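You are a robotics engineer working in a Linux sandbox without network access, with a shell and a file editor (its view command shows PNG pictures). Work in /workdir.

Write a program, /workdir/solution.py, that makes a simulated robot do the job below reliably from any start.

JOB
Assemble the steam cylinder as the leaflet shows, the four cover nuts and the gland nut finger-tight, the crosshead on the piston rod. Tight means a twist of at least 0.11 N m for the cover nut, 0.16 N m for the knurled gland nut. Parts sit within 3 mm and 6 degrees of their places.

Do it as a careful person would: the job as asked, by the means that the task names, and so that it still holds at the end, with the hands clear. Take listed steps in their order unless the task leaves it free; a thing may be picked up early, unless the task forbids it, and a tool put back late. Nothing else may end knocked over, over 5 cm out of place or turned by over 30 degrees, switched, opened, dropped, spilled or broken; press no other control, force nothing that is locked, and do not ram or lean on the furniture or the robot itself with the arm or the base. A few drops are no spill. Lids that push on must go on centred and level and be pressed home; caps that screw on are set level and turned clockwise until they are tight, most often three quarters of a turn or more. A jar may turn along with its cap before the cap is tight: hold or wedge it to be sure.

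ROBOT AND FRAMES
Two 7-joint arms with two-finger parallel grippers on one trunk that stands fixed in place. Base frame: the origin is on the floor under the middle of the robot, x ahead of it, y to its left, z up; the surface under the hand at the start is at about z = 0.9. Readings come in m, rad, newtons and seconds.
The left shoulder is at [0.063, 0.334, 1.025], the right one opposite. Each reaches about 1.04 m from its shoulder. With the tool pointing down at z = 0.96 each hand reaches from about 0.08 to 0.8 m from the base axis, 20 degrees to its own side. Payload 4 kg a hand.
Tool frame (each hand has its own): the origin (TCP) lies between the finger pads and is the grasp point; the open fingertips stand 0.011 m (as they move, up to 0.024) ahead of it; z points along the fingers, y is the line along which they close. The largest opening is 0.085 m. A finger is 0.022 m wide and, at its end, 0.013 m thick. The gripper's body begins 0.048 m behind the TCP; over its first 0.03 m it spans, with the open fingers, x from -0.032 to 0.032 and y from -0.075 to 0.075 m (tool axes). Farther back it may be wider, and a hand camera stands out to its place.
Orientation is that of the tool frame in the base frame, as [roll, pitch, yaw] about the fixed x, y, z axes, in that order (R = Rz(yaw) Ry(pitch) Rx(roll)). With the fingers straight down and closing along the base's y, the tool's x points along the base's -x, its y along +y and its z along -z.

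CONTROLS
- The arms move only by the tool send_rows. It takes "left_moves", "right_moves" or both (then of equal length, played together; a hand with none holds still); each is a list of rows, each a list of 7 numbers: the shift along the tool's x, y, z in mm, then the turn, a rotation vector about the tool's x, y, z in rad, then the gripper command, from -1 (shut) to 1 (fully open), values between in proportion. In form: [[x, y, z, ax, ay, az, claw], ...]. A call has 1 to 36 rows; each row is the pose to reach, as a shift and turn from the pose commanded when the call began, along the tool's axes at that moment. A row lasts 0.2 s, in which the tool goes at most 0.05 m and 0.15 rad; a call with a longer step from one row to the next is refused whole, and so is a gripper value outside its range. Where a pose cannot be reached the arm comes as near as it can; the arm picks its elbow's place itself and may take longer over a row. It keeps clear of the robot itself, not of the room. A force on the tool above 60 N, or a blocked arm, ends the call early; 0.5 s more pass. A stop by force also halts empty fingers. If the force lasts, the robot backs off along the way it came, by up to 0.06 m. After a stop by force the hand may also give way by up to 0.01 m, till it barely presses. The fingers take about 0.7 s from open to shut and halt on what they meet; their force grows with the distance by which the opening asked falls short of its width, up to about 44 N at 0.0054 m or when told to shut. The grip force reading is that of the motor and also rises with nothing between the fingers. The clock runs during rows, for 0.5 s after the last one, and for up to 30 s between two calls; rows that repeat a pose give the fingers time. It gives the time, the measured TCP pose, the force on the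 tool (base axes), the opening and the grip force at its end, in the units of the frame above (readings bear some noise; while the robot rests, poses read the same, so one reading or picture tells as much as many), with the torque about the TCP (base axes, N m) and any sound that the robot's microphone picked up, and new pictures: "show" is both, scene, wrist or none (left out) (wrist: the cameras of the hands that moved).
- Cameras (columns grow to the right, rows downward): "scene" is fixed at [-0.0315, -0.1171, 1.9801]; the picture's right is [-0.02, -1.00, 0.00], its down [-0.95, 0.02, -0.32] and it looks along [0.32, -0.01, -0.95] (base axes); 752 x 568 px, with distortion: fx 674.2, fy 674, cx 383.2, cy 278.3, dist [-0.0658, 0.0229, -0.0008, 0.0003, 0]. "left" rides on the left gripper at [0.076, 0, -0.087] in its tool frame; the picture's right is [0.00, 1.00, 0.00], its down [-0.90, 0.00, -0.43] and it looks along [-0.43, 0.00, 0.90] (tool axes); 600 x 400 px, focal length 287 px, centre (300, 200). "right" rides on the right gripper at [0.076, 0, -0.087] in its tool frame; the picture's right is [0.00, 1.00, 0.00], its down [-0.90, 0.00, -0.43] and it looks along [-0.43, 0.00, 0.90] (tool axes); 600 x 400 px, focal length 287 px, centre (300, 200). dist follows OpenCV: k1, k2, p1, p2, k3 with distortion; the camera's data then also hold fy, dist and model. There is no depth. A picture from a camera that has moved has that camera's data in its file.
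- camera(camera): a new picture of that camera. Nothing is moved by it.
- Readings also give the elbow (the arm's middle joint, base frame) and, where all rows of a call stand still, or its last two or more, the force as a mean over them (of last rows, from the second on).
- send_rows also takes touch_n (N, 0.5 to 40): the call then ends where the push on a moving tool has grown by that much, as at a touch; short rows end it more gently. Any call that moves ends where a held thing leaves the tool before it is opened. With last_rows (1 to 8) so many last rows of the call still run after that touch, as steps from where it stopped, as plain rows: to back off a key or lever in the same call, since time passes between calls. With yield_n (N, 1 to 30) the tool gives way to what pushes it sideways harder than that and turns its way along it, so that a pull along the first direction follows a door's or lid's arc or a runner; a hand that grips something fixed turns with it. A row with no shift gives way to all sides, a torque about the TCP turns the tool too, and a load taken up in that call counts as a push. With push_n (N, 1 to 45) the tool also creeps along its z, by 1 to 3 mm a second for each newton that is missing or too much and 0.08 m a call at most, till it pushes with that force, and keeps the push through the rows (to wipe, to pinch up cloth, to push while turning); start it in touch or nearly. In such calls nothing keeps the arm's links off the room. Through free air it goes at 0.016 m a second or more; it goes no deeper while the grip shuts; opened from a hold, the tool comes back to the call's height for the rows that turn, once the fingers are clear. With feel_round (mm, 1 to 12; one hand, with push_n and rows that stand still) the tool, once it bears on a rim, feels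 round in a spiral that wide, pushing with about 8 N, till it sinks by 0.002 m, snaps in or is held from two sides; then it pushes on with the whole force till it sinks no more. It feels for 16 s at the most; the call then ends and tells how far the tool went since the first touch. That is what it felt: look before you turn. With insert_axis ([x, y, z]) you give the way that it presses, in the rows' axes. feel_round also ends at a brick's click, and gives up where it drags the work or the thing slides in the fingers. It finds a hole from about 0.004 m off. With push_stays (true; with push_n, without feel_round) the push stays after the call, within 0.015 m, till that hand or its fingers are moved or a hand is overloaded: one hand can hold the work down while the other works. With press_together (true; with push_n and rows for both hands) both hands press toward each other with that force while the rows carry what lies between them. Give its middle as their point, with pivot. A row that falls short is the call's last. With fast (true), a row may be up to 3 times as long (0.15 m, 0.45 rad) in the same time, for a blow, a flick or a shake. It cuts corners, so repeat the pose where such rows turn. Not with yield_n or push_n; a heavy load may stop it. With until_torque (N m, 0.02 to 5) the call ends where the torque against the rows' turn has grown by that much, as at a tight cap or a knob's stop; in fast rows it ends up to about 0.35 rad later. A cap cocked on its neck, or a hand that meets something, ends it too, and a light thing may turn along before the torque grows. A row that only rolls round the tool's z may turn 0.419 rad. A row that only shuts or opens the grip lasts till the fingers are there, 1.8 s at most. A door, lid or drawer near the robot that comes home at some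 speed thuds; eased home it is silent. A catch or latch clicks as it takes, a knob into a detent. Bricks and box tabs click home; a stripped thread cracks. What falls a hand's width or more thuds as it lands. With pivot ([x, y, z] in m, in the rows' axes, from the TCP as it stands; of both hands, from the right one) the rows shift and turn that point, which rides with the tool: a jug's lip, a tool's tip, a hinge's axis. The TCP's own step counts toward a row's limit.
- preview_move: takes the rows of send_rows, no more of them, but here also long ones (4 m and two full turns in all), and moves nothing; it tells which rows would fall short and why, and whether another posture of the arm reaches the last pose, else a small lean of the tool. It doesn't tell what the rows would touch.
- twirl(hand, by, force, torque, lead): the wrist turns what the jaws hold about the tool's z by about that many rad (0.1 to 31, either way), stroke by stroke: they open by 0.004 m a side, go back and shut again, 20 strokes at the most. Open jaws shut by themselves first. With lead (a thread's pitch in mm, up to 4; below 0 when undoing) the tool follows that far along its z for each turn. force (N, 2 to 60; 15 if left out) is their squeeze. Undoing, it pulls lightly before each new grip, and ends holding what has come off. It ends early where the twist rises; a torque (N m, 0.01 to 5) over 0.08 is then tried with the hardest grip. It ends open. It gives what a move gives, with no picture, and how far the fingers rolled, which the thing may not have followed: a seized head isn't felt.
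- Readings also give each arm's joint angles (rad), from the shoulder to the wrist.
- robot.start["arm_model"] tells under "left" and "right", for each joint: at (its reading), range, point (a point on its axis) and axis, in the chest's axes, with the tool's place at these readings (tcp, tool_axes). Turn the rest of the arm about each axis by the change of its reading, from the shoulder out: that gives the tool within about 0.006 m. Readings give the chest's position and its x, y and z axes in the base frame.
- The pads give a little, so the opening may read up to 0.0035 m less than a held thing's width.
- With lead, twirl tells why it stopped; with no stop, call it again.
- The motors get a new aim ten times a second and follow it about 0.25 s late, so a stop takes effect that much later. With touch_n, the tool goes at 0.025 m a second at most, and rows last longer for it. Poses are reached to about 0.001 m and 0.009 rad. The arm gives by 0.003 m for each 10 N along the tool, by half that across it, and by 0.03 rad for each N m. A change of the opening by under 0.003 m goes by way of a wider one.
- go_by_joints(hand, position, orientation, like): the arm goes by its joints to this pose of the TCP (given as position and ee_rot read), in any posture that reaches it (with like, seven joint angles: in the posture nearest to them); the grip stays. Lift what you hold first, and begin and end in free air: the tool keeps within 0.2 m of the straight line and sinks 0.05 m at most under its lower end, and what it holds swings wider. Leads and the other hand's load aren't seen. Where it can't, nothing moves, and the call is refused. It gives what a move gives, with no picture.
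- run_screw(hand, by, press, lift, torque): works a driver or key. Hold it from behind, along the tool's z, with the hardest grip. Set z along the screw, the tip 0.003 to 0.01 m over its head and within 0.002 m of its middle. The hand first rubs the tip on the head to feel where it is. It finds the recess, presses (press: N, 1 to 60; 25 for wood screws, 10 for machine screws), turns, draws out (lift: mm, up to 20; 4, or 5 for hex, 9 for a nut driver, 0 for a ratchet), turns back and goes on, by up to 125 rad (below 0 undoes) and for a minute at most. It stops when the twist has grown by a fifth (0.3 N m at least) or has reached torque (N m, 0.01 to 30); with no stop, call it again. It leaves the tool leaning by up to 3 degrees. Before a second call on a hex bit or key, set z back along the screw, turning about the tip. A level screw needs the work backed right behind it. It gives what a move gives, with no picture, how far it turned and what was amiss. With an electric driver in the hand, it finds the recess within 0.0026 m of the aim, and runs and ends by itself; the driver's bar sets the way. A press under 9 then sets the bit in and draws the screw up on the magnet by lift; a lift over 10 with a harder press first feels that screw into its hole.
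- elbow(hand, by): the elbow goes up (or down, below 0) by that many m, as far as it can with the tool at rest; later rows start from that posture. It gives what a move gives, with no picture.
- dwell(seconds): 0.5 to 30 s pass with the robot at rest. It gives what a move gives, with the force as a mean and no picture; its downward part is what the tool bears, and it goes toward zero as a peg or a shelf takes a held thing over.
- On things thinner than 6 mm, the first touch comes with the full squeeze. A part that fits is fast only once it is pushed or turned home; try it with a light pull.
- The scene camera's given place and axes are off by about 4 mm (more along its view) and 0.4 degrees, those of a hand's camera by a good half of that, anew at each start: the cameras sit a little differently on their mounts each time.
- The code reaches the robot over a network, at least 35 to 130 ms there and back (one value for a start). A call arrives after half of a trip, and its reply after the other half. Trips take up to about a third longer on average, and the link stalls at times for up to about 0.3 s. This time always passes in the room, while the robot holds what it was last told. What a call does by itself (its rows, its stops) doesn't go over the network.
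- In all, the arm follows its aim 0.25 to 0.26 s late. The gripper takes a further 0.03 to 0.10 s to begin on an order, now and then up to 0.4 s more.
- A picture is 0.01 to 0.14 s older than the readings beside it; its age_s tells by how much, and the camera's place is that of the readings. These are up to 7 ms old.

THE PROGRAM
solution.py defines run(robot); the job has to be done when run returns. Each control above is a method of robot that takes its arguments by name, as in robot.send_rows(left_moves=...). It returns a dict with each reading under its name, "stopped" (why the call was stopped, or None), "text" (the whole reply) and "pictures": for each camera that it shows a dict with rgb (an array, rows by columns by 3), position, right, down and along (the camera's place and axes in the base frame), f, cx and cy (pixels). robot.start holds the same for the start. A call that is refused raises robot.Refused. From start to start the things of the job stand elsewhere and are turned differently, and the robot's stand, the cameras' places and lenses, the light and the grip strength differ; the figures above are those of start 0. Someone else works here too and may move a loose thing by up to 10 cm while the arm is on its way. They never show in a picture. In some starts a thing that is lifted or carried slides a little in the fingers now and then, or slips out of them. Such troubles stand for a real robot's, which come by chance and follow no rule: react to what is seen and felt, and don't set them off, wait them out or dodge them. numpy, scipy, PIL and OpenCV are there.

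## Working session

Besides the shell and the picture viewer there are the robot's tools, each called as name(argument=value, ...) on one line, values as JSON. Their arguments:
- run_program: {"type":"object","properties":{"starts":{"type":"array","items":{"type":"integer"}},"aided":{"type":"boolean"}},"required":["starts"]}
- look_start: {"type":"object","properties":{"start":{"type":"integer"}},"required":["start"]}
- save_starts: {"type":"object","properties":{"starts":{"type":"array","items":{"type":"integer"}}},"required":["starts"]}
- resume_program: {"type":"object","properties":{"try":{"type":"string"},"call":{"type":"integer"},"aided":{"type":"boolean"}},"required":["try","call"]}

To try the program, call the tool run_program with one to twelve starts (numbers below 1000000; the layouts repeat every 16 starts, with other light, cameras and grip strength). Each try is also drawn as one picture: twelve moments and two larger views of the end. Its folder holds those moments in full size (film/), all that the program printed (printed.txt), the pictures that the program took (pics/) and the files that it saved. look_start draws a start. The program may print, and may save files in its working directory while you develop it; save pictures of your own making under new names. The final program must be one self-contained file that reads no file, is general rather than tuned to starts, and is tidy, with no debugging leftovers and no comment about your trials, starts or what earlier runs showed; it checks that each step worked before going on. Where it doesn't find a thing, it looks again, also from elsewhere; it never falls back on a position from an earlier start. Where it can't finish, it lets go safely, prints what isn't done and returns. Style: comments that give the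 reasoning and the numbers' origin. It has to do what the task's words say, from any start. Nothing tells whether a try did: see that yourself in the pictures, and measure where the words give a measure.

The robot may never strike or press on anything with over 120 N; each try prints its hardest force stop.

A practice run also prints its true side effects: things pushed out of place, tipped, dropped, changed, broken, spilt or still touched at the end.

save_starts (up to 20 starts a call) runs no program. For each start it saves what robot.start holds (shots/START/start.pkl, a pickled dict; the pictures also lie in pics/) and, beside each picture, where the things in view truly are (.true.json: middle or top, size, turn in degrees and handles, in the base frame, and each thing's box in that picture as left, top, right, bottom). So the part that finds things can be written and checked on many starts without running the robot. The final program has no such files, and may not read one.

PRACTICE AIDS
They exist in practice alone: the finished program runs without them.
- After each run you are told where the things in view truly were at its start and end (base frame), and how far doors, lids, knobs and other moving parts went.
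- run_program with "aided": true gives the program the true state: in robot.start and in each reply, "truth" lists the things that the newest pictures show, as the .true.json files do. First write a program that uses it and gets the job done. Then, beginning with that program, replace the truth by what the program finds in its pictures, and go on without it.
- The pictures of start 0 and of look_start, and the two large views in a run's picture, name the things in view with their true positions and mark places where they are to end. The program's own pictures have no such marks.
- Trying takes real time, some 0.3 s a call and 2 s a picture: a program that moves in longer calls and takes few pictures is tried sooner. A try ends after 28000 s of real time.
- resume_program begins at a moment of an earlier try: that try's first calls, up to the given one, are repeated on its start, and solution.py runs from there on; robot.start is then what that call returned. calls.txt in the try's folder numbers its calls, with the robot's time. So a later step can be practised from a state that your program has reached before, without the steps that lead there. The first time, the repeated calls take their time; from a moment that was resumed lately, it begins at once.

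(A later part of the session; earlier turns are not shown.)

```bash
cd /workdir && cp -r src dev/src_044 && wc -l src/*.py && cat dev/build.sh && cat dev/dbg.py && ls runs | tail -20
```

```text
   115 src/a_head.py
   290 src/b_shapes.py
   190 src/c_view.py
   238 src/c_wfit.py
   335 src/d_arm.py
   184 src/e_grasp.py
   421 src/f_station.py
   299 src/g_job.py
  2072 total
#!/bin/bash
cd /workdir; cat src/*.py > solution.py; if [ "$1" != clean ]; then cat dev/dbg.py >> solution.py; fi; for f in "${@:2}"; do cat $f >> solution.py; done
python3 -m py_compile solution.py && wc -l solution.py; python3 -m pyflakes solution.py 2>/dev/null | head


# ================= development only
import pickle, time, traceback, resource
_print = print
def print(*a):
    _print(f"[{RB.last['time']:.0f}]", *a, flush=True)
np.set_printoptions(precision=1, suppress=True, linewidth=250)
TN = {'piston with rod':PISTON,'copper gasket':GASKET,'back cover':COVER,'neck bush':BUSH,'packing ring':RING,'crosshead':CROSSHEAD,'cover nut':NUT,'knurled gland nut':GLAND}
LOG = None
def log(*a):
    LOG.write(f"[{RB.last['time']:.0f}] " + ' '.join(f'{x:.2f}' if isinstance(x, float) else str(x) for x in a) + '\n'); LOG.flush()
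class Rb:
    def __init__(s, robot):
        s.r, s.start, s.Refused, s.last, s.truth, s.n, s.pic = robot, robot.start, robot.Refused, robot.start, [], 0, 0
    def __getattr__(s, n):
        def f(**k):
            r = getattr(s.r, n)(**k); s.n += 1
            if n == 'camera':
                s.truth = r.get('truth') or []; s.pic += 1
            else:
                s.last = r
                snd = [l for l in r['text'].split('\n') if 'sound' in l.lower() or 'heard' in l.lower()]
                if snd: log('   SOUND', s.n, snd)
                if r['stopped'] or n not in ('send_rows', 'dwell', 'elbow'):
                    h = 'left' if 'left_moves' in k or k.get('hand') == 'left' else 'right'
                    log('   call', s.n, n, h, {a: b for a, b in k.items() if not a.endswith('moves') and n == 'send_rows'}, (r['stopped'] or '').replace('stopped in ', '').replace('(left hand): ', '').split(';')[0].replace('the force on the tool changed by as much as was asked', 'TOUCH')[:60], 'F', np.array(r[h + '_force']), 'at', np.array(r[h + '_position']) / MM)
            return r
        return f
def truth_of(thing):
    T = [t for t in RB.truth if TN.get(t['name']) is thing.shape]
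    if not T: return 'truth -'
    t = min(T, key=lambda t: length(thing.middle - t['centre']))
    return f"true-est {(t['centre'] - thing.middle) / MM} tilt {t['tilt']} dyaw {wrapped(t['yaw'] - yaw_of(thing.frame) / DEG, thing.shape.period / DEG) if thing.shape.period else 0:.0f} z {t['foot_top_z'][0]}"
def wrap(cls, name, after=None, before=None):
    old = getattr(cls, name)
    def new(self, *a, **k):
        if before: before(self, *a, **k)
        r = old(self, *a, **k)
        if after: after(self, r, *a, **k)
        return r
    setattr(cls, name, new)
def rel(job, thing): return f"{thing.shape.name.split()[-1]}{((thing.middle - job.cylinder.frame[:3, 3]) / MM).round().astype(int).tolist()}{'T%.0f' % (lean_of(thing.frame) / DEG) if lean_of(thing.frame) > .05 else ''} {thing.score:.2f}"
def note(job, what, *a):
    arm = job.left
    if what == 'grip':
        seen, view = a; h = np.linalg.inv(view.tool) @ seen.frame
        log('grip', seen.shape.name, float(seen.score), 'pic', RB.pic, 'd', (h - arm.held.frame)[:3, 3] / MM, 'turn', turn_between(pose(rotation=arm.held.frame[:3, :3].T), pose(rotation=h[:3, :3].T)) / -DEG, truth_of(seen), 'w', arm.width / MM)
    elif what == 'seated':
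        seen, part = a; log('seated', part.shape.name, float(seen.score), (seen.middle - part.middle) / MM, float(lean_of(seen.frame) / DEG), truth_of(part))
    elif what == 'slide': log('slide gate', a[0] / MM, 'gap', a[1] / MM, 'F', np.array(RB.last["left_force"]))
    elif what == 'measure': log('measure', a[0].shape.name, float(a[0].score), (a[0].middle - a[1].middle) / MM)
    elif what == 'drag':
        p, ar, tool, way = a; log('drag', rel(job, p), ar.side, 'z', tool[:3, 2] * 100, 'x', tool[:3, 0] * 100, 'way', way / MM, 'cpu', time.process_time())
    elif what == 'proud':
        if a[0] > .003: arm.look()
        log('proud', a[0] / MM, [(t['name'], t['centre'], t['tilt']) for t in RB.truth if a[0] > .003 and t['centre'][2] > 1.0 and t['name'] in ('neck bush', 'packing ring')])
    else: log(what, *[round(x, 3) if isinstance(x, float) else x for x in a], 'tq', float(arm.torque[2]), 'F', np.array(RB.last["left_force"]), 'w', arm.width / MM, 'g', RB.last['left_grip_force'], 'roll', float(arm.roll_of(arm.tool)))
Station.note = note
wrap(Station, 'sight', lambda j, r, arm, p: log('sight', rel(j, p), 'pic', RB.pic, 'moved', r / MM, truth_of(p)))
def stock_log(j, r, views, middle, half):
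    T = {(t['name'], tuple(t['centre'])): t for v in views for t in getattr(v, 'truth', []) if t['name'] in TN}.values()
    known = [p for p in j.bench.things if p.shape.name in [s.name for s in PARTS]]
    def match(p, t): return TN[t['name']].name == p.shape.name and length(p.middle - t['centre']) < (.005 if p.shape.reach < .05 else .015)
    old = getattr(j, 'old', [])
    log('stock', RB.pic, ' '.join(rel(j, p) for p in j.loose() if not any(length(p.middle - o) < .002 for o in old)), 'missing', [s.name for s in PARTS if j.missing(s)],
        'UNSEEN', [(t['name'], ((t['centre'] - j.cylinder.frame[:3, 3]) / MM).round().astype(int).tolist(), t['tilt']) for t in T if not any(match(p, t) for p in known)],
        'GHOST', [rel(j, p) for p in j.loose() if (np.abs(p.middle - middle)[:2] < half).all() and not any(match(p, t) for t in T)])
    j.old = [p.middle for p in j.loose()]
wrap(Station, 'take_stock', stock_log)
wrap(Station, 'find_fixtures', lambda j, r: log('fixtures', j.cylinder.score, j.leaflet.score, 'pics', RB.pic))
wrap(Station, 'survey', lambda j, r: log('survey', j.cylinder.frame[:3, 3] / MM, yaw_of(j.cylinder.frame) / DEG, rel(j, j.leaflet), [rel(j, t) for t in j.bench.things if t.shape is BOARD], 'cpu', time.process_time(), 'MB', resource.getrusage(0).ru_maxrss // 1024))
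wrap(Station, 'take', lambda j, r, p, g: log('took', r, g.arm.width / MM), lambda j, p, g: log('take', rel(j, p), g.arm.side, 'cost', float(g.cost), 'lean', float(180 - lean_of(g.tool) / DEG), 'cpu', time.process_time()))
wrap(Station, 'set_down', lambda j, r, arm: log('set down', rel(j, r)))
_trouble = Trouble.__init__
def _t(s, m, place=None):
    _trouble(s, m, place); log('TROUBLE', m, 'pic', RB.pic, 'call', RB.n)
Trouble.__init__ = _t
import os
_attempt = Assembly.attempt
def attempt(self, *a):
    try: return _attempt(self, *a)
    except Hopeless: raise
    except Exception:
        _print(traceback.format_exc()); raise
Assembly.attempt = attempt
START = int(os.getcwd().rsplit('start', 1)[-1]) if 'start' in os.getcwd() else -1
_look = Arm.look
def look(self):
    pic = self.robot.camera(camera=self.side)['pictures'][self.side]
    v = View(pic, self.lens, self.width); v.n, v.side, v.truth = RB.pic, self.side, RB.truth
    v.raw = dict(pic, rgb=cv2.imencode('.png', pic['rgb'])[1]); return v
Arm.look = look
def dump(j, views, *a):
    if j.fitted or getattr(j, 'dumps', 0):
        pickle.dump(dict(things=[(t.shape.name, t.frame, t in j.fitted) for t in j.bench.things], args=a, lens={x.side: (x.lens.mount, x.lens.error) for x in j.arms},
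                     views=[(v.raw, v.side, v.opening, v.n, v.truth) for v in views]), open(f'stock{RB.pic}.pkl', 'wb'))
    j.dumps = 1
wrap(Station, 'take_stock', None, dump)
_run = run
def run(robot):
    global RB, LOG
    RB, LOG = Rb(robot), open('log.txt', 'w')
    try:
        _run(RB)
    finally:
        log('end cpu', time.process_time(), 'MB', resource.getrusage(0).ru_maxrss // 1024, 'pics', RB.pic, 'calls', RB.n)
039_start234
040_start234
041_start234
042_start234
043_start234
043_start243
043_start250
043_start251
043_start252
043_start253
043_start254
043_start255
043_start256
043_start257
043_start258
043_start259
044_start253
044_start255
044_start257
044_start258
```

```bash
cd /workdir && cat src/a_head.py src/b_shapes.py
```

```text
"""Assemble the steam cylinder in the order of its leaflet.

Gasket, piston, back cover, four cover nuts, neck bush, two packing rings, gland nut, crosshead.

Everything is found with the hand cameras, by fitting the edges of a model of each thing to the
pictures. The left hand does the fitting; the right hand passes it what lies beyond its reach.
Units are m, rad, N and N m, save in the models, which are written in mm. A pose is a 4 x 4 matrix.
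"""
import functools
import itertools

import cv2
import numpy as np
from scipy.optimize import least_squares
from scipy.spatial.transform import Rotation

MM = 0.001
DEG = np.pi / 180
X, Y, Z = np.eye(3)
FINGERS_DOWN = np.diag([-1.0, 1.0, -1.0])
BENCH_HEIGHT = 0.9      # from the brief; the cameras are calibrated against it


class Trouble(Exception):
    """A step did not work out; the message says what was seen or felt. `place` is where
    things may no longer lie as believed."""

    def __init__(self, message, place=None):
        super().__init__(message)
        self.place = place


class Hopeless(Exception):
    """Trying again would not help."""


# ---------------------------------------------------------------------------------- geometry

def turn(vector):
    return cv2.Rodrigues(np.asarray(vector, float))[0]


def turn_between(before, after):
    """The rotation vector, in the axes of `before`, that takes one pose to the other."""
    return Rotation.from_matrix(before[:3, :3].T @ after[:3, :3]).as_rotvec()


def pose(position=(0, 0, 0), rotation=np.eye(3)):
    matrix = np.eye(4)
    matrix[:3, :3], matrix[:3, 3] = rotation, position
    return matrix


def spun(angle):
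    return pose(rotation=turn(angle * Z))


def shifted(frame, shift):
    return pose(frame[:3, 3] + shift, frame[:3, :3])


def backed(frame, distance):
    """The tool's pose, drawn back along its fingers."""
    return frame @ pose(-distance * Z)


def carried(frame, points):
    return points @ frame[:3, :3].T + frame[:3, 3]


def within(frame, points):
    return (points - frame[:3, 3]) @ frame[:3, :3]


def length(vectors):
    return np.sqrt(np.einsum("...i,...i", vectors, vectors))


def unit(vectors):
    return vectors / np.maximum(length(vectors), 1e-12)[..., None]


def heading(angle):
    return np.stack([np.cos(angle), np.sin(angle), np.zeros_like(angle)], -1)


def wrapped(angle, period=2 * np.pi):
    return (angle + period / 2) % period - period / 2


def yaw_of(frame):
    return np.arctan2(frame[1, 0], frame[0, 0])


def lean_of(frame):
    """The angle between a frame's z and straight up."""
    return np.arccos(np.clip(frame[2, 2], -1, 1))


def pointed(frame, direction):
    """The frame, turned by the shortest way until its z lies along `direction`."""
    axis = np.cross(frame[:3, 2], direction)
    angle = np.arctan2(length(axis), frame[:3, 2] @ direction)
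    return pose(frame[:3, 3], turn(unit(axis) * angle) @ frame[:3, :3])


def lattice(xs, ys, zs):
    return np.stack(np.meshgrid(xs, ys, zs, indexing="ij"), -1).reshape(-1, 3)


def spread(half, step):
    """Evenly spaced values from -half to half, at most `step` apart."""
    return np.linspace(-half, half, int(np.ceil(2 * half / step - 1e-6)) + 1)


# ------------------------------------------------------------------------------------ models

class Piece:
    """A box, a round bar or a hexagon bar along its own z. Sizes are given in mm."""

    def __init__(self, kind, half, centre, rotation=np.eye(3), seen=True):
        self.kind, self.seen = kind, seen   # unseen: an obstacle, but its edges are not fitted
        self.half = np.array(half) * MM
        self.frame = pose(np.array(centre) * MM, rotation)
        self.edges = [self._placed(*edge) for edge in self._edges()] if seen else []

    def distance(self, points):
        """Distance to the surface, below zero inside; off a corner it is a little too short."""
        points = np.abs(within(self.frame, points))
        x, y, z = points[..., 0], points[..., 1], points[..., 2]
        if self.kind == "box":
            across = np.maximum(x - self.half[0], y - self.half[1])
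        elif self.kind == "round":
            across = np.sqrt(x * x + y * y) - self.half[0]
        else:
            across = np.maximum(x, 0.5 * x + 0.866 * y) - self.half[0]
        return np.maximum(across, z - self.half[2])

    def _placed(self, points, tangents):
        return carried(self.frame, points), tangents @ self.frame[:3, :3].T

    @staticmethod
    def _line(a, b):
        count = int(np.clip(length(b - a) / (3 * MM), 1, 24))
        along = (np.arange(count)[:, None] + 0.5) / count
        return a + (b - a) * along, np.tile(unit(b - a), (count, 1))

    def _edges(self):
        hx, hy, hz = self.half
        if self.kind == "round":
            count = int(np.clip(hx / MM * 2.5, 16, 56))
            angles = np.arange(count) * 2 * np.pi / count
            return [(hx * heading(angles) + z * Z, heading(angles + np.pi / 2)) for z in (-hz, hz)]
        if self.kind == "box":
            corners = np.array([[hx, hy, 0], [-hx, hy, 0], [-hx, -hy, 0], [hx, -hy, 0]])
        else:
            corners = hx / 0.866 * heading(np.arange(30, 390, 60) * DEG)
        rims = [self._line(a + z * Z, b + z * Z)
                for a, b in zip(corners, np.roll(corners, 1, 0)) for z in (-hz, hz)]
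        return rims + [self._line(a - hz * Z, a + hz * Z) for a in corners]

    def flanks(self, eye):
        """The two lines along a round bar at which it ends, seen from `eye`."""
        eye = within(self.frame, eye)
        radius, _, hz = self.half
        if self.kind != "round" or not self.seen or hz < 2 * MM or length(eye[:2]) <= radius:
            return []
        angles = np.arctan2(eye[1], eye[0]) + np.array([-1, 1]) * np.arccos(radius / length(eye[:2]))
        return [self._placed(*self._line(a - hz * Z, a + hz * Z)) for a in radius * heading(angles)]


def bar(radius, bottom, top, at=(0, 0), kind="round", seen=True):
    return Piece(kind, (radius, radius, (top - bottom) / 2), (*at[:2], (top + bottom) / 2), seen=seen)


def block(xs, ys, zs, seen=True):
    spans = np.array([xs, ys, zs], float)
    return Piece("box", np.abs(spans[:, 1] - spans[:, 0]) / 2, spans.mean(1), seen=seen)


def skin(piece, step):
    """Points spread over the surface of a piece."""
    points = lattice(*[spread(h, step) for h in piece.half])
    points = points[(np.abs(points) > piece.half - 1e-9).any(1)]
    if piece.kind != "box":
        points[:, :2] *= (piece.half[0] / np.maximum(length(points[:, :2]), piece.half[0]))[:, None]
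    return carried(piece.frame, points)


class Shape:
    """Solid pieces less holes. The origin is the middle of the underside, z is up."""

    # Steps along a line of sight, close at first so as not to skip the 2 mm gasket.
    SIGHT = np.r_[0.8, 1.6, 3, 5, 7.5, 10, 14, 19, 25, 32, 40:150:10] * MM

    def __init__(self, name, solids, holes=(), decks=0, period=0, tilts=(), flips=False):
        self.name, self.solids, self.holes = name, solids, holes
        self.flips = flips                  # it can stand on its head, and then looks different
        self.period = period * DEG          # the turn after which it looks the same; 0 if round
        self.tilts = np.array(tilts) * DEG  # how it may lean on an edge or lie on its side
        self.decks = solids[:decks]         # the first so many pieces are flat enough to lie on
        self.skin = np.vstack([skin(piece, max(4 * MM, piece.half.max() / 5)) for piece in solids])
        corners = np.vstack([carried(piece.frame, lattice(*[(-h, h) for h in piece.half]))
                             for piece in solids])
        self.height = corners[:, 2].max()
        self.middle = (corners.min(0) + corners.max(0)) / 2
        self.half = corners.max(0) - self.middle
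        self.reach = length(corners - self.middle).max()
        # Let go at a lean up to two thirds of that at which it would topple, it comes to stand.
        self.rights = 0.65 * np.arctan2(solids[0].half[0], self.middle[2])
        self._outlines = {}

    def distance(self, points):
        """Distance to the solid pieces, as if they had no holes."""
        return np.min([piece.distance(points) for piece in self.solids], 0)

    def outline(self, eye):
        """Points on the edges that can be seen from `eye`, and the edges' directions there."""
        edges = [edge for piece in self.solids for edge in piece.edges + piece.flanks(eye)]
        edges += [edge for hole in self.holes for edge in hole.edges]
        points, tangents = (np.vstack(column) for column in zip(*edges))
        sight = points + unit(eye - points) * self.SIGHT[self.SIGHT < 2 * self.reach, None, None]
        # A hole is made 0.5 mm wider, so that it leaves no skin where it ends flush with a face.
        gaps = np.max([self.distance(sight)] + [0.5 * MM - hole.distance(sight) for hole in self.holes], 0)
        clear = gaps.min(0) > -0.25 * MM
        return points[clear], tangents[clear]

    def rough_outline(self, direction):
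        """Forty points of the outline from about that direction, remembered, for searching."""
        key = tuple(np.round(direction * 5).astype(int))
        if key not in self._outlines:
            points, tangents = self.outline(self.middle + 0.3 * unit(np.array(key, float)))
            keep = np.linspace(0, len(points) - 1, 40).astype(int)
            self._outlines[key] = np.stack([points[keep] - self.middle, tangents[keep]])
        return self._outlines[key]

    def depth(self, rotations):
        """How far the middle is above the lowest point, for each way of being turned."""
        return -((self.skin - self.middle) @ np.asarray(rotations)[..., 2, :].T).min(0)


# All sizes were measured on the things themselves, in calibrated pictures and with the fingers.
STUDS = 50 * heading(np.array([45, 135, 225, 315]) * DEG)      # mm from the cylinder's axis
SHEET_SLOPE = 62 * DEG
CYLINDER = Shape(
    "cylinder",
    [bar(62, 88, 100), block((-75, 75), (-75, 75), (0, 10)), block((-74, -68), (-35, 35), (22, 85)),
     bar(43, 10, 88, seen=False), bar(62, 10, 22, seen=False),
     block((-68, -30), (-30, 30), (26, 81), seen=False)]
    + [bar(4.6, 100, 127, stud) for stud in STUDS]
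    + [Piece("box", (24, 9, 9), (*corner * 78, 19), turn(45 * DEG * Z), seen=False)    # two clamps
       for corner in heading(np.array([45, 225]) * DEG)[:, :2]]
    + [bar(9, 10, 37, corner * 73, seen=False) for corner in heading(np.array([45, 225]) * DEG)],
    [bar(30.2, 22, 98), bar(32.2, 98, 100)], decks=2)
LEAFLET = Shape(
    "leaflet",
    [Piece("box", (148.5, 210, 1), (71, 0, 133), turn(-SHEET_SLOPE * Y)), block((2, 192), (-210, 210), (0, 2)),
     Piece("box", (125, 205, 18), (97, 0, 135), turn(-SHEET_SLOPE * Y), seen=False),
     block((12, 190), (-205, 205), (0, 18), seen=False),
     block((40, 190), (-205, 205), (0, 60), seen=False), block((135, 190), (-105, 105), (0, 250), seen=False)])
BOARD = Shape("peg board", [block((-55, 55), (-115, 115), (0, 8))]
              + [bar(4.2, 8, 12, peg) for peg in lattice((-27, 27), (-78, -26, 26, 78), 0)], decks=1)
# These have their fixed places round the cylinder, and are given in its frame.
BYSTANDERS = [Shape("vice", [block((-205, -73), (355, 530), (0, 25)), block((-280, -50), (390, 490), (0, 135))]),
              Shape("dish", [bar(72, 0, 45, (320, 170))]),
              Shape("ink pad and stamp", [block((238, 322), (-330, -110), (0, 80))]),
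              Shape("lamp", [bar(95, 300, 470, (100, -645)), block((100, 400), (-790, -620), (0, 520))]),
              Shape("wall with its tools", [block((390, 490), (-600, 500), (0, 700))])]
# The gasket lies on two rails, 68 mm long, and may be up to 14 mm off their middle.
STAND = Shape("gasket stand", [block((-48, 48), (-56, 56), (0, 4))]
              + [block((-48, 48), (side * 44, side * 56), (0, 14)) for side in (-1, 1)], decks=1)
GASKET = Shape("gasket", [bar(62, 0, 2)], [bar(31.3, 0, 2)] + [bar(5.8, 0, 2, stud) for stud in STUDS],
               period=90, tilts=(8, 20))
PISTON = Shape("piston", [bar(30, 0, 23.3), bar(7, 23.3, 141), bar(5, 141, 145, seen=False)],
               tilts=(10, 101.6))
COVER = Shape("back cover", [bar(61.8, 3, 15), bar(17, 15, 44.2), bar(29, 0, 3, seen=False)],
              [bar(12.2, 19, 44.2)] + [bar(5.8, 3, 15, stud) for stud in STUDS],
              decks=1, period=90, tilts=(7, 20))
LEANS = (20, 35, 50, 65, 90)
NUT = Shape("cover nut", [bar(8.3, 0, 7.5, kind="hexagon")], [bar(5.2, 0, 7.5)], period=60, tilts=LEANS)
BUSH = Shape("neck bush", [bar(11.8, 0, 8.3)], [bar(7.8, 0, 8.3)], tilts=LEANS)
RING = Shape("packing ring", [bar(11.8, 0, 7.3)], [bar(7.6, 0, 7.3)], tilts=LEANS)
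GLAND = Shape("gland nut", [bar(22.3, 0, 14.6)], [bar(7.6, 10, 14.6), bar(17.2, 0, 10)],
              tilts=(15, 30, 90, 150, 165), flips=True)
CROSSHEAD = Shape(
    "crosshead",
    [bar(12.8, 0, 17), block((-17.3, 17.3), (-11, 11), (17, 50))]
    + [block((side * 17.3, side * 21.8), (-12.6, 12.6), (14.5, 53.7)) for side in (-1, 1)],
    [bar(7.2, 0, 16), Piece("round", (4, 4, 11), (0, 0, 35), turn(90 * DEG * X))],
    period=180, tilts=(20, 45, 60, 75, 90), flips=True)


def fingertip(opening):
    """How far the fingertips stand ahead of the TCP: they swing on links 57 mm long, from 24.4 mm
    at an opening of 11 mm back to 11 mm when open (measured by touching the bench)."""
    return (24.4 - 57.15 + np.sqrt(57.15 ** 2 - (opening / MM / 2 - 5.5) ** 2)) * MM


TIP_HALF, TIP_THICK = 11, 7.3      # mm; the thickness was measured by touching the bench aslant


def finger_pieces(opening):
    """The fingers with their knuckles and links, in the tool frame; the pads and their backs come first."""
    half, tip, fingers, links = opening / MM / 2, fingertip(opening) / MM, [], []
    for side in (-1, 1):
        link = np.array([0, side * (half + 8), tip - 45]), np.array([0, side * 13, -77])
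        slant = pointed(pose(), unit(link[0] - link[1]))[:3, :3]
        fingers += [block((-TIP_HALF, TIP_HALF), (side * half, side * (half + TIP_THICK)), (tip - 5, tip)),
                    block((-TIP_HALF, TIP_HALF), (side * half, side * (half + 13)), (tip - 40, tip - 5))]
        links += [block((-14, 14), (side * (half + 2), side * (half + 32)), (tip - 58, tip - 41)),
                  Piece("box", (20, 6, 34), np.mean(link, 0), slant),
                  block((-14, 14), (side * 56, side * 76), (-92, -33))]
    return fingers + links


# The gripper's body widens toward the wrist; then come a box on its back and the two cameras.
HAND = [block((-25, 25), (-25, 25), (-62, -48)), block((-32, 32), (-38, 38), (-78, -62)), bar(38, -250, -78),
        bar(46, -350, -250), block((-52, -28), (-20, 20), (-118, -83)),
        block((61, 96), (-16, 16), (-110, -84)), block((30, 72), (-46, 46), (-163, -136))]


@functools.lru_cache(16)
def hand_points(opening, shut=None):
    """Points on the hand, and on its fingers when `shut`, as rows of x, y, z and the room to leave.
    That grows from nothing at the tips, which must come close, by 2 mm for each 100 mm behind them."""
    pieces = finger_pieces(opening)
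    fingers = pieces[:4] + (finger_pieces(shut)[:4] if shut is not None else [])
    points = np.vstack([skin(piece, 7.5 * MM) for piece in fingers]
                       + [skin(piece, max(12 * MM, piece.half.max() / 4)) for piece in pieces[4:] + HAND])
    return np.c_[points, 0.02 * (fingertip(opening) - points[:, 2])]


class Thing:
    """Something on the bench, and where it was last seen."""

    def __init__(self, shape, frame, score=1.0):
        self.shape, self.frame, self.score = shape, frame, score
        self.shown = 0.0        # how well the pictures showed it: their pixels to the square mm

    @property
    def middle(self):
        return carried(self.frame, self.shape.middle)

    def distance(self, points):
        return self.shape.distance(within(self.frame, points))


class Bench:
    """The bench top and the things known to stand on it."""

    def __init__(self):
        self.height = BENCH_HEIGHT
        self.things = []
        self.blanks = []        # where a part seemed to lie, but was not there when the hand came
        self.mishaps = []       # tool poses at which a grasp has failed
        # Loose things may have been moved: the hands cross the bench above the tallest of them.
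        self.headroom = self.height + PISTON.height + 0.015

    def distance(self, points, but=(), near=0.02):
        """Distance from each point to the nearest thing; exact up to `near`."""
        gaps = points[..., 2] - self.height
        rows = np.ascontiguousarray(points.reshape(-1, 3).T)
        low, high = rows.min(1, initial=np.inf), rows.max(1, initial=-np.inf)
        for thing in self.things:
            middle, half = thing.middle, np.abs(thing.frame[:3, :3]) @ thing.shape.half + near
            if thing not in but and (low < middle + half).all() and (high > middle - half).all():
                close = (np.abs(rows - middle[:, None]) < half[:, None]).all(0).reshape(gaps.shape)
                gaps[close] = np.minimum(gaps[close], thing.distance(points[close]))
        return gaps

    def ground(self, places, but=()):
        """The places, each put on the bench or on the highest flat face above it."""
        places = places * (1, 1, 0) + self.height * Z
        for thing in self.things:
            for deck in thing.shape.decks if thing not in but else ():
                middle = carried(thing.frame, deck.frame[:3, 3])
                over = deck.distance(within(thing.frame, places * (1, 1, 0) + middle * Z)) < 0
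                places[over, 2] = np.maximum(places[over, 2], middle[2] + deck.half[2])
        return places

    def vacant(self, middle, half, step):
        """Places `step` apart, within `half` (x, y) of the middle, on which something could lie."""
        places = self.ground(middle + lattice(spread(half[0], step), spread(half[1], step), 0))
        return places[self.distance(places + 5 * MM * Z, near=4 * MM) > 3.5 * MM]

    def clearance(self, frames, cloud, but=()):
        """For each pose of the tool, the least room round a cloud of points that rides with it."""
        frames = np.asarray(frames)
        points = cloud[:, :3] @ frames[:, :3, :3].transpose(0, 2, 1) + frames[:, None, :3, 3]
        return (self.distance(points, but) - cloud[:, 3]).min(1)

    def hides(self, points, eye, but=(), spare=0.0):
        """Whether something stands between each point and the eye, or within an angle `spare` of that line."""
        ways, hidden = unit(eye - points), np.zeros(len(points), bool)
        for thing in self.things:
            if thing not in but and thing.shape.height > 0.011:
                nearest = np.maximum(((thing.middle - points) * ways).sum(1), 0)[:, None]
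                close = ~hidden & (length(points + ways * nearest - thing.middle) < thing.shape.reach)
                if close.any():
                    steps = np.maximum(nearest[close] + spread(thing.shape.reach, thing.shape.reach / 9), 0.012)
                    sight = points[close, None] + ways[close, None] * steps[..., None]
                    hidden[close] = (thing.distance(sight) < spare * steps).any(1)
        return hidden
```

```bash
cd /workdir && cat src/c_view.py src/c_wfit.py
```

```text
# ---------------------------------------------------------------------------------- pictures

EDGE_BINS = 8       # directions into which edges are sorted


def given_pose(picture):
    axes = np.stack([picture["right"], picture["down"], picture["along"]], 1)
    return pose(picture["position"], Rotation.from_matrix(axes).as_matrix())


class Lens:
    """How a camera is said to sit on its hand, and by how much that is wrong."""

    def __init__(self, picture, tool):
        self.mount = np.linalg.inv(tool) @ given_pose(picture)
        self.error = np.eye(4)


class View:
    """A picture from a hand camera, with the places and directions of its edges."""

    def __init__(self, picture, lens, opening):
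        self.lens, self.opening = lens, opening
        self.given = given_pose(picture)
        self.tool = self.given @ np.linalg.inv(lens.mount)
        self.focal = picture["f"]
        self.centre = np.array([picture["cx"], picture["cy"]]) - 0.5    # pixel 0 spans 0 to 1
        self.free = np.ones(picture["rgb"].shape[:2], np.uint8)         # not behind the fingers
        for piece in finger_pieces(opening):
            corners = carried(self.tool @ piece.frame, lattice(*[(-h, h) for h in piece.half]))
            cv2.fillConvexPoly(self.free, cv2.convexHull(self.project(corners).astype(np.int32)), 0)
        self.free = cv2.erode(self.free, np.ones((7, 7)), borderValue=0)
        # Logarithms make a contrast the same in light and shade. The two colour differences
        # count double: grey steel on pale wood differs in little else.
        red, green, blue = np.log(picture["rgb"].astype(np.float32) + 8).transpose(2, 0, 1)
        tones = [(red + green + blue) / 3, 2 * (red - blue), 2 * green - red - blue]
        self._tones = np.dstack([cv2.GaussianBlur(tone, (0, 0), blur) * 4000     # as small integers
                                 for tone, blur in zip(tones, (0.6, 1.1, 1.1))]).astype(np.int16)
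        self._evidence = {}

    @property
    def camera(self):
        return self.given @ self.lens.error

    @property
    def eye(self):
        return self.camera[:3, 3]

    def project(self, points):
        points = within(self.camera, points)
        return points[..., :2] / np.maximum(points[..., 2:], 0.01) * self.focal + self.centre

    def on_plane(self, pixels, height):
        camera = self.camera
        rays = np.c_[(pixels - self.centre) / self.focal, np.ones(len(pixels))] @ camera[:3, :3].T
        return camera[:3, 3] + rays * (height - camera[2, 3]) / rays[:, 2:]

    def shows(self, points):
        """Whether points are in the picture and not behind a finger. The camera lies in the plane
        midway between the fingers, so they cannot hide what is between them."""
        pixels = self.project(points)
        inside = (np.abs(pixels - self.centre) < self.centre - 3).all(-1)
        pixels = (pixels * inside[..., None]).round().astype(int)
        between = np.abs(within(self.tool, points)[..., 1]) < self.opening / 2 - MM
        return inside & ((self.free[pixels[..., 1], pixels[..., 0]] > 0) | between)

    def sharpness(self, point):
        """Pixels to the square mm: the weight of this view against others."""
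        return np.float32(self.focal * MM / length(point - self.eye)) ** 2

    def sample(self, pixels):
        """The three tones at these pixels."""
        return cv2.remap(self._tones, pixels.astype(np.float32), None, cv2.INTER_CUBIC,
                         borderMode=cv2.BORDER_REPLICATE) / np.float32(4000)

    def evidence(self, slack):
        """For each direction and pixel, from 0 to 255: is there such an edge within `slack` px?"""
        if slack not in self._evidence:
            tones = self._tones / np.float32(4000)
            dx, dy = (cv2.Sobel(tones, -1, *order, scale=1 / 8) for order in ((1, 0), (0, 1)))
            double = ((dx + 1j * dy) ** 2).sum(-1)      # twice the angle, so that signs drop out
            size, angle = np.sqrt(np.abs(double)), np.angle(double) / 2
            grid = np.mgrid[:size.shape[0], :size.shape[1]][::-1].astype(np.float32)
            step = np.stack([np.cos(angle), np.sin(angle)])
            crest = np.all([size >= cv2.remap(size, *(grid + way * step), cv2.INTER_LINEAR)
                            for way in (-1, 1)], 0)
            strength = edge_strength(size) * crest * self.free * np.float32(255)
            sides = np.cos(2 * angle), np.sin(2 * angle)
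            maps = []
            for double in np.arange(EDGE_BINS, dtype=np.float32) * np.float32(2 * np.pi / EDGE_BINS):
                near = strength * np.maximum(sides[0] * np.cos(double) + sides[1] * np.sin(double), 0) ** 2
                for _ in range(slack):
                    near = np.maximum(near, cv2.dilate(near, np.ones((3, 3))) * 0.6 ** (1 / slack))
                maps.append(near)
            # In clutter, such as print, there are edges of all directions: they prove little.
            self._evidence[slack] = np.maximum(maps - 0.6 * np.mean(maps, 0), 0).astype(np.uint8)
        return self._evidence[slack]

    def edge_normals(self, points, tangents):
        pixels = self.project(points)
        along = unit(self.project(points + MM * tangents) - pixels)
        return pixels, along[..., ::-1] * (1, -1)

    def nearest_edges(self, pixels, normals, slack):
        """How far along its normal each pixel is from a like edge, and how sure that edge is."""
        steps = np.arange(-2 * slack - 1, 2 * slack + 1.1, 0.5)
        lines = pixels[:, None] + normals[:, None] * steps[:, None]
        sideways = normals[:, None, ::-1] * (0.75, -0.75)
        left, right = np.split(self.sample(np.vstack([lines + sideways, lines - sideways])), 2)
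        across = length((left + right)[:, 2:] - (left + right)[:, :-2]) / 2
        along = length(left - right)[:, 1:-1] / 1.5
        before, size, after = across[:, :-2], across[:, 1:-1], across[:, 2:]
        crest = (size >= before) & (size > after)
        offsets = steps[2:-2] + 0.25 * crest * (after - before) / (2 * size - before - after + 1e-9)
        sure = (crest * edge_strength(np.maximum(size - along[:, 1:-1], 0))
                * np.exp(-0.5 * (offsets / slack) ** 2))
        best = np.arange(len(pixels)), sure.argmax(1)
        return offsets[best], sure[best]

    def plan(self, grid):
        """The grain of the bench at the points of a grid, and where the picture shows it."""
        pixels = self.project(grid).astype(np.float32)
        grey = self.sample(pixels)[..., 0]
        shown = cv2.remap(self.free, pixels, None, cv2.INTER_NEAREST)
        return cv2.GaussianBlur(grey, (0, 0), 0.8) - cv2.GaussianBlur(grey, (0, 0), 4), shown


def edge_strength(step):
    """From 0 to 1. Wood grain changes a tone by up to 0.02 a pixel, a part's edge by 0.05 or more."""
    return step ** 2 / (step ** 2 + np.float32(0.04) ** 2)


def grain_matches(views, bench, slack):
    """Spots of the bench's grain seen in two views: rows of the views' numbers and the pixels."""
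    middle = np.mean([view.on_plane(view.centre[None], bench.height)[0] for view in views], 0)
    grid = (middle + lattice(spread(0.3, MM), spread(0.36, MM), 0)).reshape(601, 721, 3)
    half, rim = 14, 14 + slack
    plans = [view.plan(grid) for view in views]
    shown = [cv2.erode(plan[1], np.ones((2 * rim + 1,) * 2), borderValue=0) for plan in plans]
    matches = []
    for first, (grain, _) in enumerate(plans):
        corners = cv2.goodFeaturesToTrack(np.clip(grain, -0.06, 0.06), 120, 0.02, half,
                                          mask=shown[first], blockSize=15)
        if corners is None:
            continue
        columns, rows = corners[:, 0].astype(int).T
        bare = bench.distance(grid[rows, columns] + 0.02 * Z) > 0.019
        for row, column, second in ((*spot, second) for spot in zip(rows[bare], columns[bare])
                                    for second in range(len(views)) if second != first):
            if not shown[second][row, column]:
                continue
            likeness = cv2.matchTemplate(
                plans[second][0][row - rim:row + rim + 1, column - rim:column + rim + 1],
                grain[row - half:row + half + 1, column - half:column + half + 1], cv2.TM_CCOEFF_NORMED)
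            peak = np.array(np.unravel_index(likeness.argmax(), likeness.shape))
            if likeness.max() < 0.8 or peak.min() == 0 or peak.max() == 2 * slack:
                continue
            top = likeness[peak[0] - 1:peak[0] + 2, peak[1] - 1:peak[1] + 2]
            slope = np.array([top[2, 1] - top[0, 1], top[1, 2] - top[1, 0]]) / 2
            skew = (top[2, 2] + top[0, 0] - top[0, 2] - top[2, 0]) / 4
            bend = np.array([[np.diff(top[:, 1], 2)[0], skew], [skew, np.diff(top[1], 2)[0]]])
            if np.linalg.eigvalsh(bend).max() < -0.02:      # a peak, not a ridge along the grain
                shift = np.r_[peak - slack - np.linalg.solve(bend, slope), 0] * MM
                matches.append([first, second, *views[first].project(grid[row, column]),
                                *views[second].project(grid[row, column] + shift)])
    return np.array(matches).reshape(-1, 6)


def calibrate(views, bench):
    """Find the error of a camera's mount: the one with which all its views agree on the bench.
    Tells whether they then agree to 0.5 mm."""
    lens, error = views[0].lens, np.zeros(6)
    for slack in (9, 3):
        matches = grain_matches(views, bench, slack)

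        def misfits(error):
            lens.error = pose(error[:3] * MM, turn(error[3:] * MM))
            spots = np.zeros((2, len(matches), 3))
            for end, (number, view) in itertools.product((0, 1), enumerate(views)):
                own = matches[:, end] == number
                spots[end, own] = view.on_plane(matches[own, 2 + 2 * end:4 + 2 * end], bench.height)
            # The brief gives the error's size, about 2 mm and 4 mrad; that steadies a poor fit.
            return np.r_[(spots[0] - spots[1])[:, :2].ravel() / MM, error * 0.03]

        result = least_squares(misfits, error, loss="cauchy", f_scale=0.3)
        error = result.x
        misfits(error)
    return len(matches) > 40 and np.median(np.abs(result.fun)) < 0.5


# ----------------------------------------------------------------------- fitting to pictures

# How far a thing may be from where it is expected: x, y, z (m) and the turns about them (rad).
RESTING = np.array([5 * MM, 5 * MM, 0.1 * MM, 0.001, 0.001, 0.3])
LEANING = np.array([5 * MM, 5 * MM, 2 * MM, 0.3, 0.3, 0.3])
CAUGHT = np.array([5 * MM, 5 * MM, 5 * MM, 0.3, 0.3, 0.3])
# A score is the share of a model's edges that the pictures bear out. The thing itself scores 0.5
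# to 0.9; knots, pegs and print stay under 0.4. A faint fit will do just where the thing is expected.
FAINT, LIKELY, CLEAR, CERTAIN = 0.32, 0.41, 0.5, 0.58


def support(shape, normals, sure):
    """The score in one view, from how sure each edge point is (rows) in each of some fits (columns).
    It is taken across the direction in which it is least, so that a straight edge of something else
    counts for nothing. Fixtures and the piston, which may show in part, are scored by all edges alike."""
    if shape.half.max() > 0.07:
        return sure.mean(-2, np.float32)
    weights = (heading(np.arange(6) * 30 * DEG)[:, :2] @ np.swapaxes(normals, -1, -2)) ** 2
    weights /= weights.sum(-1, keepdims=True) + 0.01
    return (weights.astype(np.float32) @ sure.astype(np.float32)).min(-2)


def upright(shape, step):
    """The ways in which a shape may stand, about `step` (rad) apart."""
    return np.array([turn(yaw * Z) @ turn(flip * np.pi * X) for flip in range(1 + shape.flips)
                     for yaw in np.arange(0, max(shape.period, step) - 1e-6, step)])


def leaning(shape, fineness):
    """The ways in which it may lean or lie, on a face or on a corner, and toward more sides the longer it is."""
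    bearings = fineness * max(6, int(shape.half[2] / (3 * MM)))
    yaws = np.linspace(0, shape.period, 2 if shape.reach < 0.05 else 8, endpoint=False)
    return np.array([turn(heading(bearing) * tilt) @ turn((bearing + yaw) * Z)
                     for tilt in shape.tilts for yaw in np.unique(yaws)
                     for bearing in np.arange(bearings) * 2 * np.pi / bearings])


def tumbled(shape, step):
    """All the ways in which it may be turned, about `step` (rad) apart."""
    def round_to(end, step):
        return np.linspace(0, end, max(1, int(np.ceil(end / step))), endpoint=False)

    most = np.pi / 2 * (1 + shape.flips)
    return np.array([turn(heading(bearing) * tilt) @ turn(yaw * Z) for tilt in [*round_to(most, step), most]
                     for bearing in round_to(2 * np.pi, step / (np.sin(tilt) + 1e-6))
                     for yaw in round_to(shape.period, step)])


def rough_scores(shape, rotations, places, views, bench, slack):
    """How well the shape, resting on each place in each attitude, fits the edges in the views.
    The places lie close together, so that one outline serves for them all."""
    lift = shape.depth(rotations)[:, None] * Z
    total, weight = np.zeros((2, len(rotations), len(places)), np.float32)
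    for view in views:
        shown = np.arange(len(places))
        if shape.reach < 0.1:               # a large thing may show in part though its middle does not
            tops = places + 1.5 * lift.mean(0)
            shown = np.flatnonzero(view.shows(tops))
            if len(shown):
                _, cells, cell = np.unique(np.round(tops[shown] / 0.012) @ (1, 1e3, 1e6), True, True)
                shown = shown[~bench.hides(tops[shown[cells]], view.eye)[cell]]
        if not len(shown):
            continue
        middle, camera = places[shown].mean(0) + lift, view.camera
        sights = np.einsum("ai,aij->aj", unit(view.eye - middle), rotations)
        outlines = np.array([shape.rough_outline(sight) for sight in sights])
        points, tangents = np.einsum("aij,akmj->kami", rotations, outlines)
        normals = view.edge_normals(points + middle[:, None], tangents)[1]
        bins = np.round(np.arctan2(normals[..., 1], normals[..., 0]) / np.pi * EDGE_BINS) % EDGE_BINS
        offsets = ((points + lift[:, None]) @ camera[:3, :3]).astype(np.float32)[:, :, None]
        anchors = within(camera, places[shown]).astype(np.float32)
        x, y, z = (offsets[..., axis] + anchors[:, axis].copy() for axis in range(3))
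        scale = np.float32(view.focal) / np.maximum(z, 0.05)
        (rows, columns), sharpness = view.free.shape, view.sharpness(middle[0])
        pixels = (np.clip(y * scale + np.float32(rows / 2), 0, rows - 1).astype(np.int32) * columns
                  + np.clip(x * scale + np.float32(columns / 2), 0, columns - 1).astype(np.int32))
        evidence = view.evidence(2 ** np.searchsorted([1.5, 3, 6], slack * np.sqrt(sharpness) / MM))
        total[:, shown] += sharpness / 255 * support(
            shape, normals, evidence.take(pixels + bins.astype(np.int32)[..., None] * rows * columns))
        share = view.free.take(pixels).mean(1, np.float32)
        weight[:, shown] += sharpness * (share if shape.reach > 0.1 else np.sqrt(share))
    return total / (weight + 0.15)          # what is hardly seen at all scores low


def peaks(shape, rotations, places, views, bench, step):
    """Of places that lie `step` apart, those where the shape fits best, in that order."""
    scores = np.zeros(len(places))
    tiles = np.floor(places / 0.11) @ (1, 1e3, 0)
    for tile in (tiles == tile for tile in np.unique(tiles)):
        for some in np.array_split(rotations, 1 + len(rotations) * tile.sum() // 100000):   # to save memory
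            scores[tile] = np.maximum(scores[tile], rough_scores(
                shape, some, places[tile], views, bench, 0.6 * step).max(0))
    while scores.max(initial=0) > 0.05:
        place = places[scores.argmax()]
        scores[length(places - place) < min(shape.reach, 0.03)] = 0
        yield place


def refine(thing, views, bench, leeway, slack=2 * MM, axes=np.eye(3)):
    """The thing, moved until its edges lie on those in the views, with its score.
    `leeway` counts along and about `axes`; edges are looked for up to about `slack` away."""
    body = carried(thing.frame, thing.shape.skin[::7])
    shares = {view: view.shows(body).mean() for view in views}
    sights = []
    for view in sorted(views, key=lambda view: -view.sharpness(thing.middle) * shares[view])[:6]:
        if shares[view] > 0:
            points, tangents = thing.shape.outline(within(thing.frame, view.eye))
            shown = view.shows(carried(thing.frame, points))
            shown[shown] = ~bench.hides(carried(thing.frame, points[shown]), view.eye, but=[thing])
            if shown.mean() > 0.15:
                sights.append((view, points[shown], tangents[shown],
                               view.sharpness(thing.middle) * shown.mean()))
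    thing, moved = Thing(thing.shape, thing.frame), np.zeros(6)
    for reach in (slack, slack, (slack + MM) / 3, 0.0, 0.0):
        normal, right, total = np.diag(leeway ** -2.0), -moved / leeway ** 2, 0.0
        for view, points, tangents, worth in sights:
            points = carried(thing.frame, points)
            pixels, normals = view.edge_normals(points, tangents @ thing.frame[:3, :3].T)
            scale = view.focal / within(view.camera, points)[:, 2].mean()
            offsets, sure = view.nearest_edges(pixels, normals, max(1, int(np.ceil(reach * scale))))
            pull = ((view.project(points + MM * axes.T[:, None]) - pixels) * normals).sum(-1).T / MM
            slopes = np.c_[pull, np.cross((points - thing.middle) @ axes, pull)]
            normal += slopes.T * sure @ slopes
            right += slopes.T * sure @ offsets
            total += worth * support(thing.shape, normals, sure[:, None])[0]
        change = np.linalg.solve(normal, right)
        moved += change
        rotation = turn(axes @ change[3:]) @ thing.frame[:3, :3]
        thing.frame = pose(thing.middle + axes @ change[:3] - rotation @ thing.shape.middle, rotation)
    thing.shown = sum(sight[3] for sight in sights)
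    thing.score = total / (thing.shown + 0.15)
    return thing


def fit(shape, rotations, places, views, bench, leeway, slack=2 * MM):
    """The shape on the best of these close places, in the best of these attitudes, refined."""
    scores = np.vstack([rough_scores(shape, some, places, views, bench, 0.6 * slack)
                        for some in np.array_split(rotations, 1 + len(rotations) * len(places) // 100000)])
    attitude, place = np.unravel_index(scores.argmax(), scores.shape)
    rotation = rotations[attitude]
    frame = pose(places[place] + shape.depth(rotation) * Z - rotation @ shape.middle, rotation)
    return refine(Thing(shape, frame), views, bench, leeway, slack)


def fit_near(shape, place, half, views, bench):
    """The best fit within `half` of a place: standing, or else leaning if that is clearly better."""
    places = place + lattice(spread(half, max(MM, half / 8)), spread(half, max(MM, half / 8)), 0)
    thing = fit(shape, upright(shape, min(10 * DEG, 6 * MM / shape.reach)), places, views, bench, RESTING)
    if thing.score > CERTAIN or not len(shape.tilts):
        return thing
    half = max(half, min(shape.reach / 2, 0.02))
    levels = np.unique(bench.ground(place + lattice(*[spread(shape.reach, shape.reach)] * 2, 0))[:, 2])
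    levels = levels[np.abs(levels - place[2]) < 0.02]       # it may lean from a lower level on to a higher
    places = place * (1, 1, 0) + lattice(spread(half, half / 5), spread(half, half / 5), levels)
    tipped = fit(shape, leaning(shape, 2), places, views, bench, LEANING)
    return tipped if tipped.score > thing.score + 0.05 else thing


def fits_aloft(shape, tower, step, views, bench):
    """Fits of a shape that has fallen on the top of `tower` and may be caught there in any way."""
    half, angle = 0.06 + 0.6 * shape.reach, 1.5 * step / shape.half.max()
    places = lattice(spread(half, step), spread(half, step), np.arange(0.1 - 1.1 * shape.reach, 0.16, step))
    places = carried(tower.frame, places[length(places[:, :2]) < half])
    gaps = bench.distance(places)
    places = places[(gaps > -shape.half[0] / 2) & (gaps < min(0.7 * shape.reach, 0.02))]
    rims = np.vstack([points for piece in shape.solids for points, _ in piece.edges])
    coarse, fine, things = tumbled(shape, angle), tumbled(shape, angle / 2), []
    for place in itertools.islice(peaks(shape, coarse, places, views, bench, step), 30):
        axis = coarse[rough_scores(shape, coarse, place[None], views, bench, 0.6 * step).argmax(), :, 2]
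        thing = fit(shape, fine[fine[:, :, 2] @ axis > np.cos(angle)],
                    place + lattice(*[spread(step, step / 2)] * 3), views, bench, CAUGHT, step / 2)
        things.append(refine(thing, views, bench, CAUGHT))
        # Studs and holes lend edges to any fit up here; and one that lies in a fitted part is that part.
        things[-1].score -= 0.1 + (np.mean(bench.distance(carried(things[-1].frame, rims)) < MM) > 0.6)
    return sorted(things, key=lambda thing: -thing.score)


def face_tones(part, views, bench):
    """The middling brightness and redness (as in View) of a flat ring's face; NaN if it does not show."""
    radius = (part.shape.solids[0].half[0] + part.shape.holes[0].half[0]) / 2
    face = carried(part.frame, radius * heading(np.arange(12) * 30 * DEG) + part.shape.height * Z)
    tones = np.concatenate([view.sample(view.project(face)[None])[
        0, view.shows(face) & ~bench.hides(face, view.eye, [part]), :2] for view in views])
    return np.median(tones, 0) if len(tones) else np.full(2, np.nan)


def is_copper(part, views, bench):
    """On copper, red is over twice blue; on the steel flange, shaped like the gasket, they are equal."""
    return face_tones(part, views, bench)[1] > 2 * np.log(1.5)


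def by_colour(part, views, bench):
    """The part's shape: the bronze bush and a black packing ring differ in little but colour. Glare
    makes the bronze paler but brighter; weighed thus, it measures 3.5 to 4.2 and the packing 2 to 3.2."""
    if part.shape not in (BUSH, RING):
        return part.shape
    bronze = face_tones(part, views, bench) @ (0.6, 1)
    return part.shape if np.isnan(bronze) else BUSH if bronze > 3.35 else RING


def searches(shape, middle, half, views, bench, tower):
    """Series of fits, the most promising first: of the shape standing, then leaning, then aloft."""
    step = np.clip(shape.reach / 6, 2 * MM, 6 * MM)
    for rotations, step in ((upright(shape, 30 * DEG), step), (leaning(shape, 1), 1.7 * step)):
        places = bench.vacant(middle, half, step)
        if shape is GASKET:                 # it may lie on the rails of its stand, which it hides
            places = np.vstack([places, places + STAND.height * Z])
        if len(rotations):
            yield (fit_near(shape, place, step, views, bench)
                   for place in peaks(shape, rotations, places, views, bench, step))
    if tower:
        yield fits_aloft(shape, tower, step, views, bench)


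def find(shape, count, middle, half, views, bench, least=LIKELY, tower=None):
    """Look for up to `count` things of a shape within `half` (x, y) of a place, and on top of a `tower`;
    add them to the bench. A search for packing rings also turns up the neck bush."""
    def distinct(things):
        kept = []
        for thing in sorted(things, key=lambda thing: -thing.score):
            if all(other.distance(thing.middle) > 4.5 * MM for other in kept):
                kept.append(thing)
        return kept[:count]

    found = []
    for thing in itertools.chain.from_iterable(itertools.islice(fits, 3 + 3 * count) for fits in
                                               searches(shape, middle, half, views, bench, tower)):
        thing.score -= 0.1 * sum(length(thing.middle - blank) < 6 * MM for blank in bench.blanks)
        if thing.score > least and (shape is not GASKET or is_copper(thing, views, bench)):
            found = distinct(found + [thing])
        if len(found) == count and found[-1].score > max(CERTAIN - LIKELY + least, least):
            break
    for thing in found:
        thing.shape = by_colour(thing, views, bench)
    bench.things += found
    return found
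```

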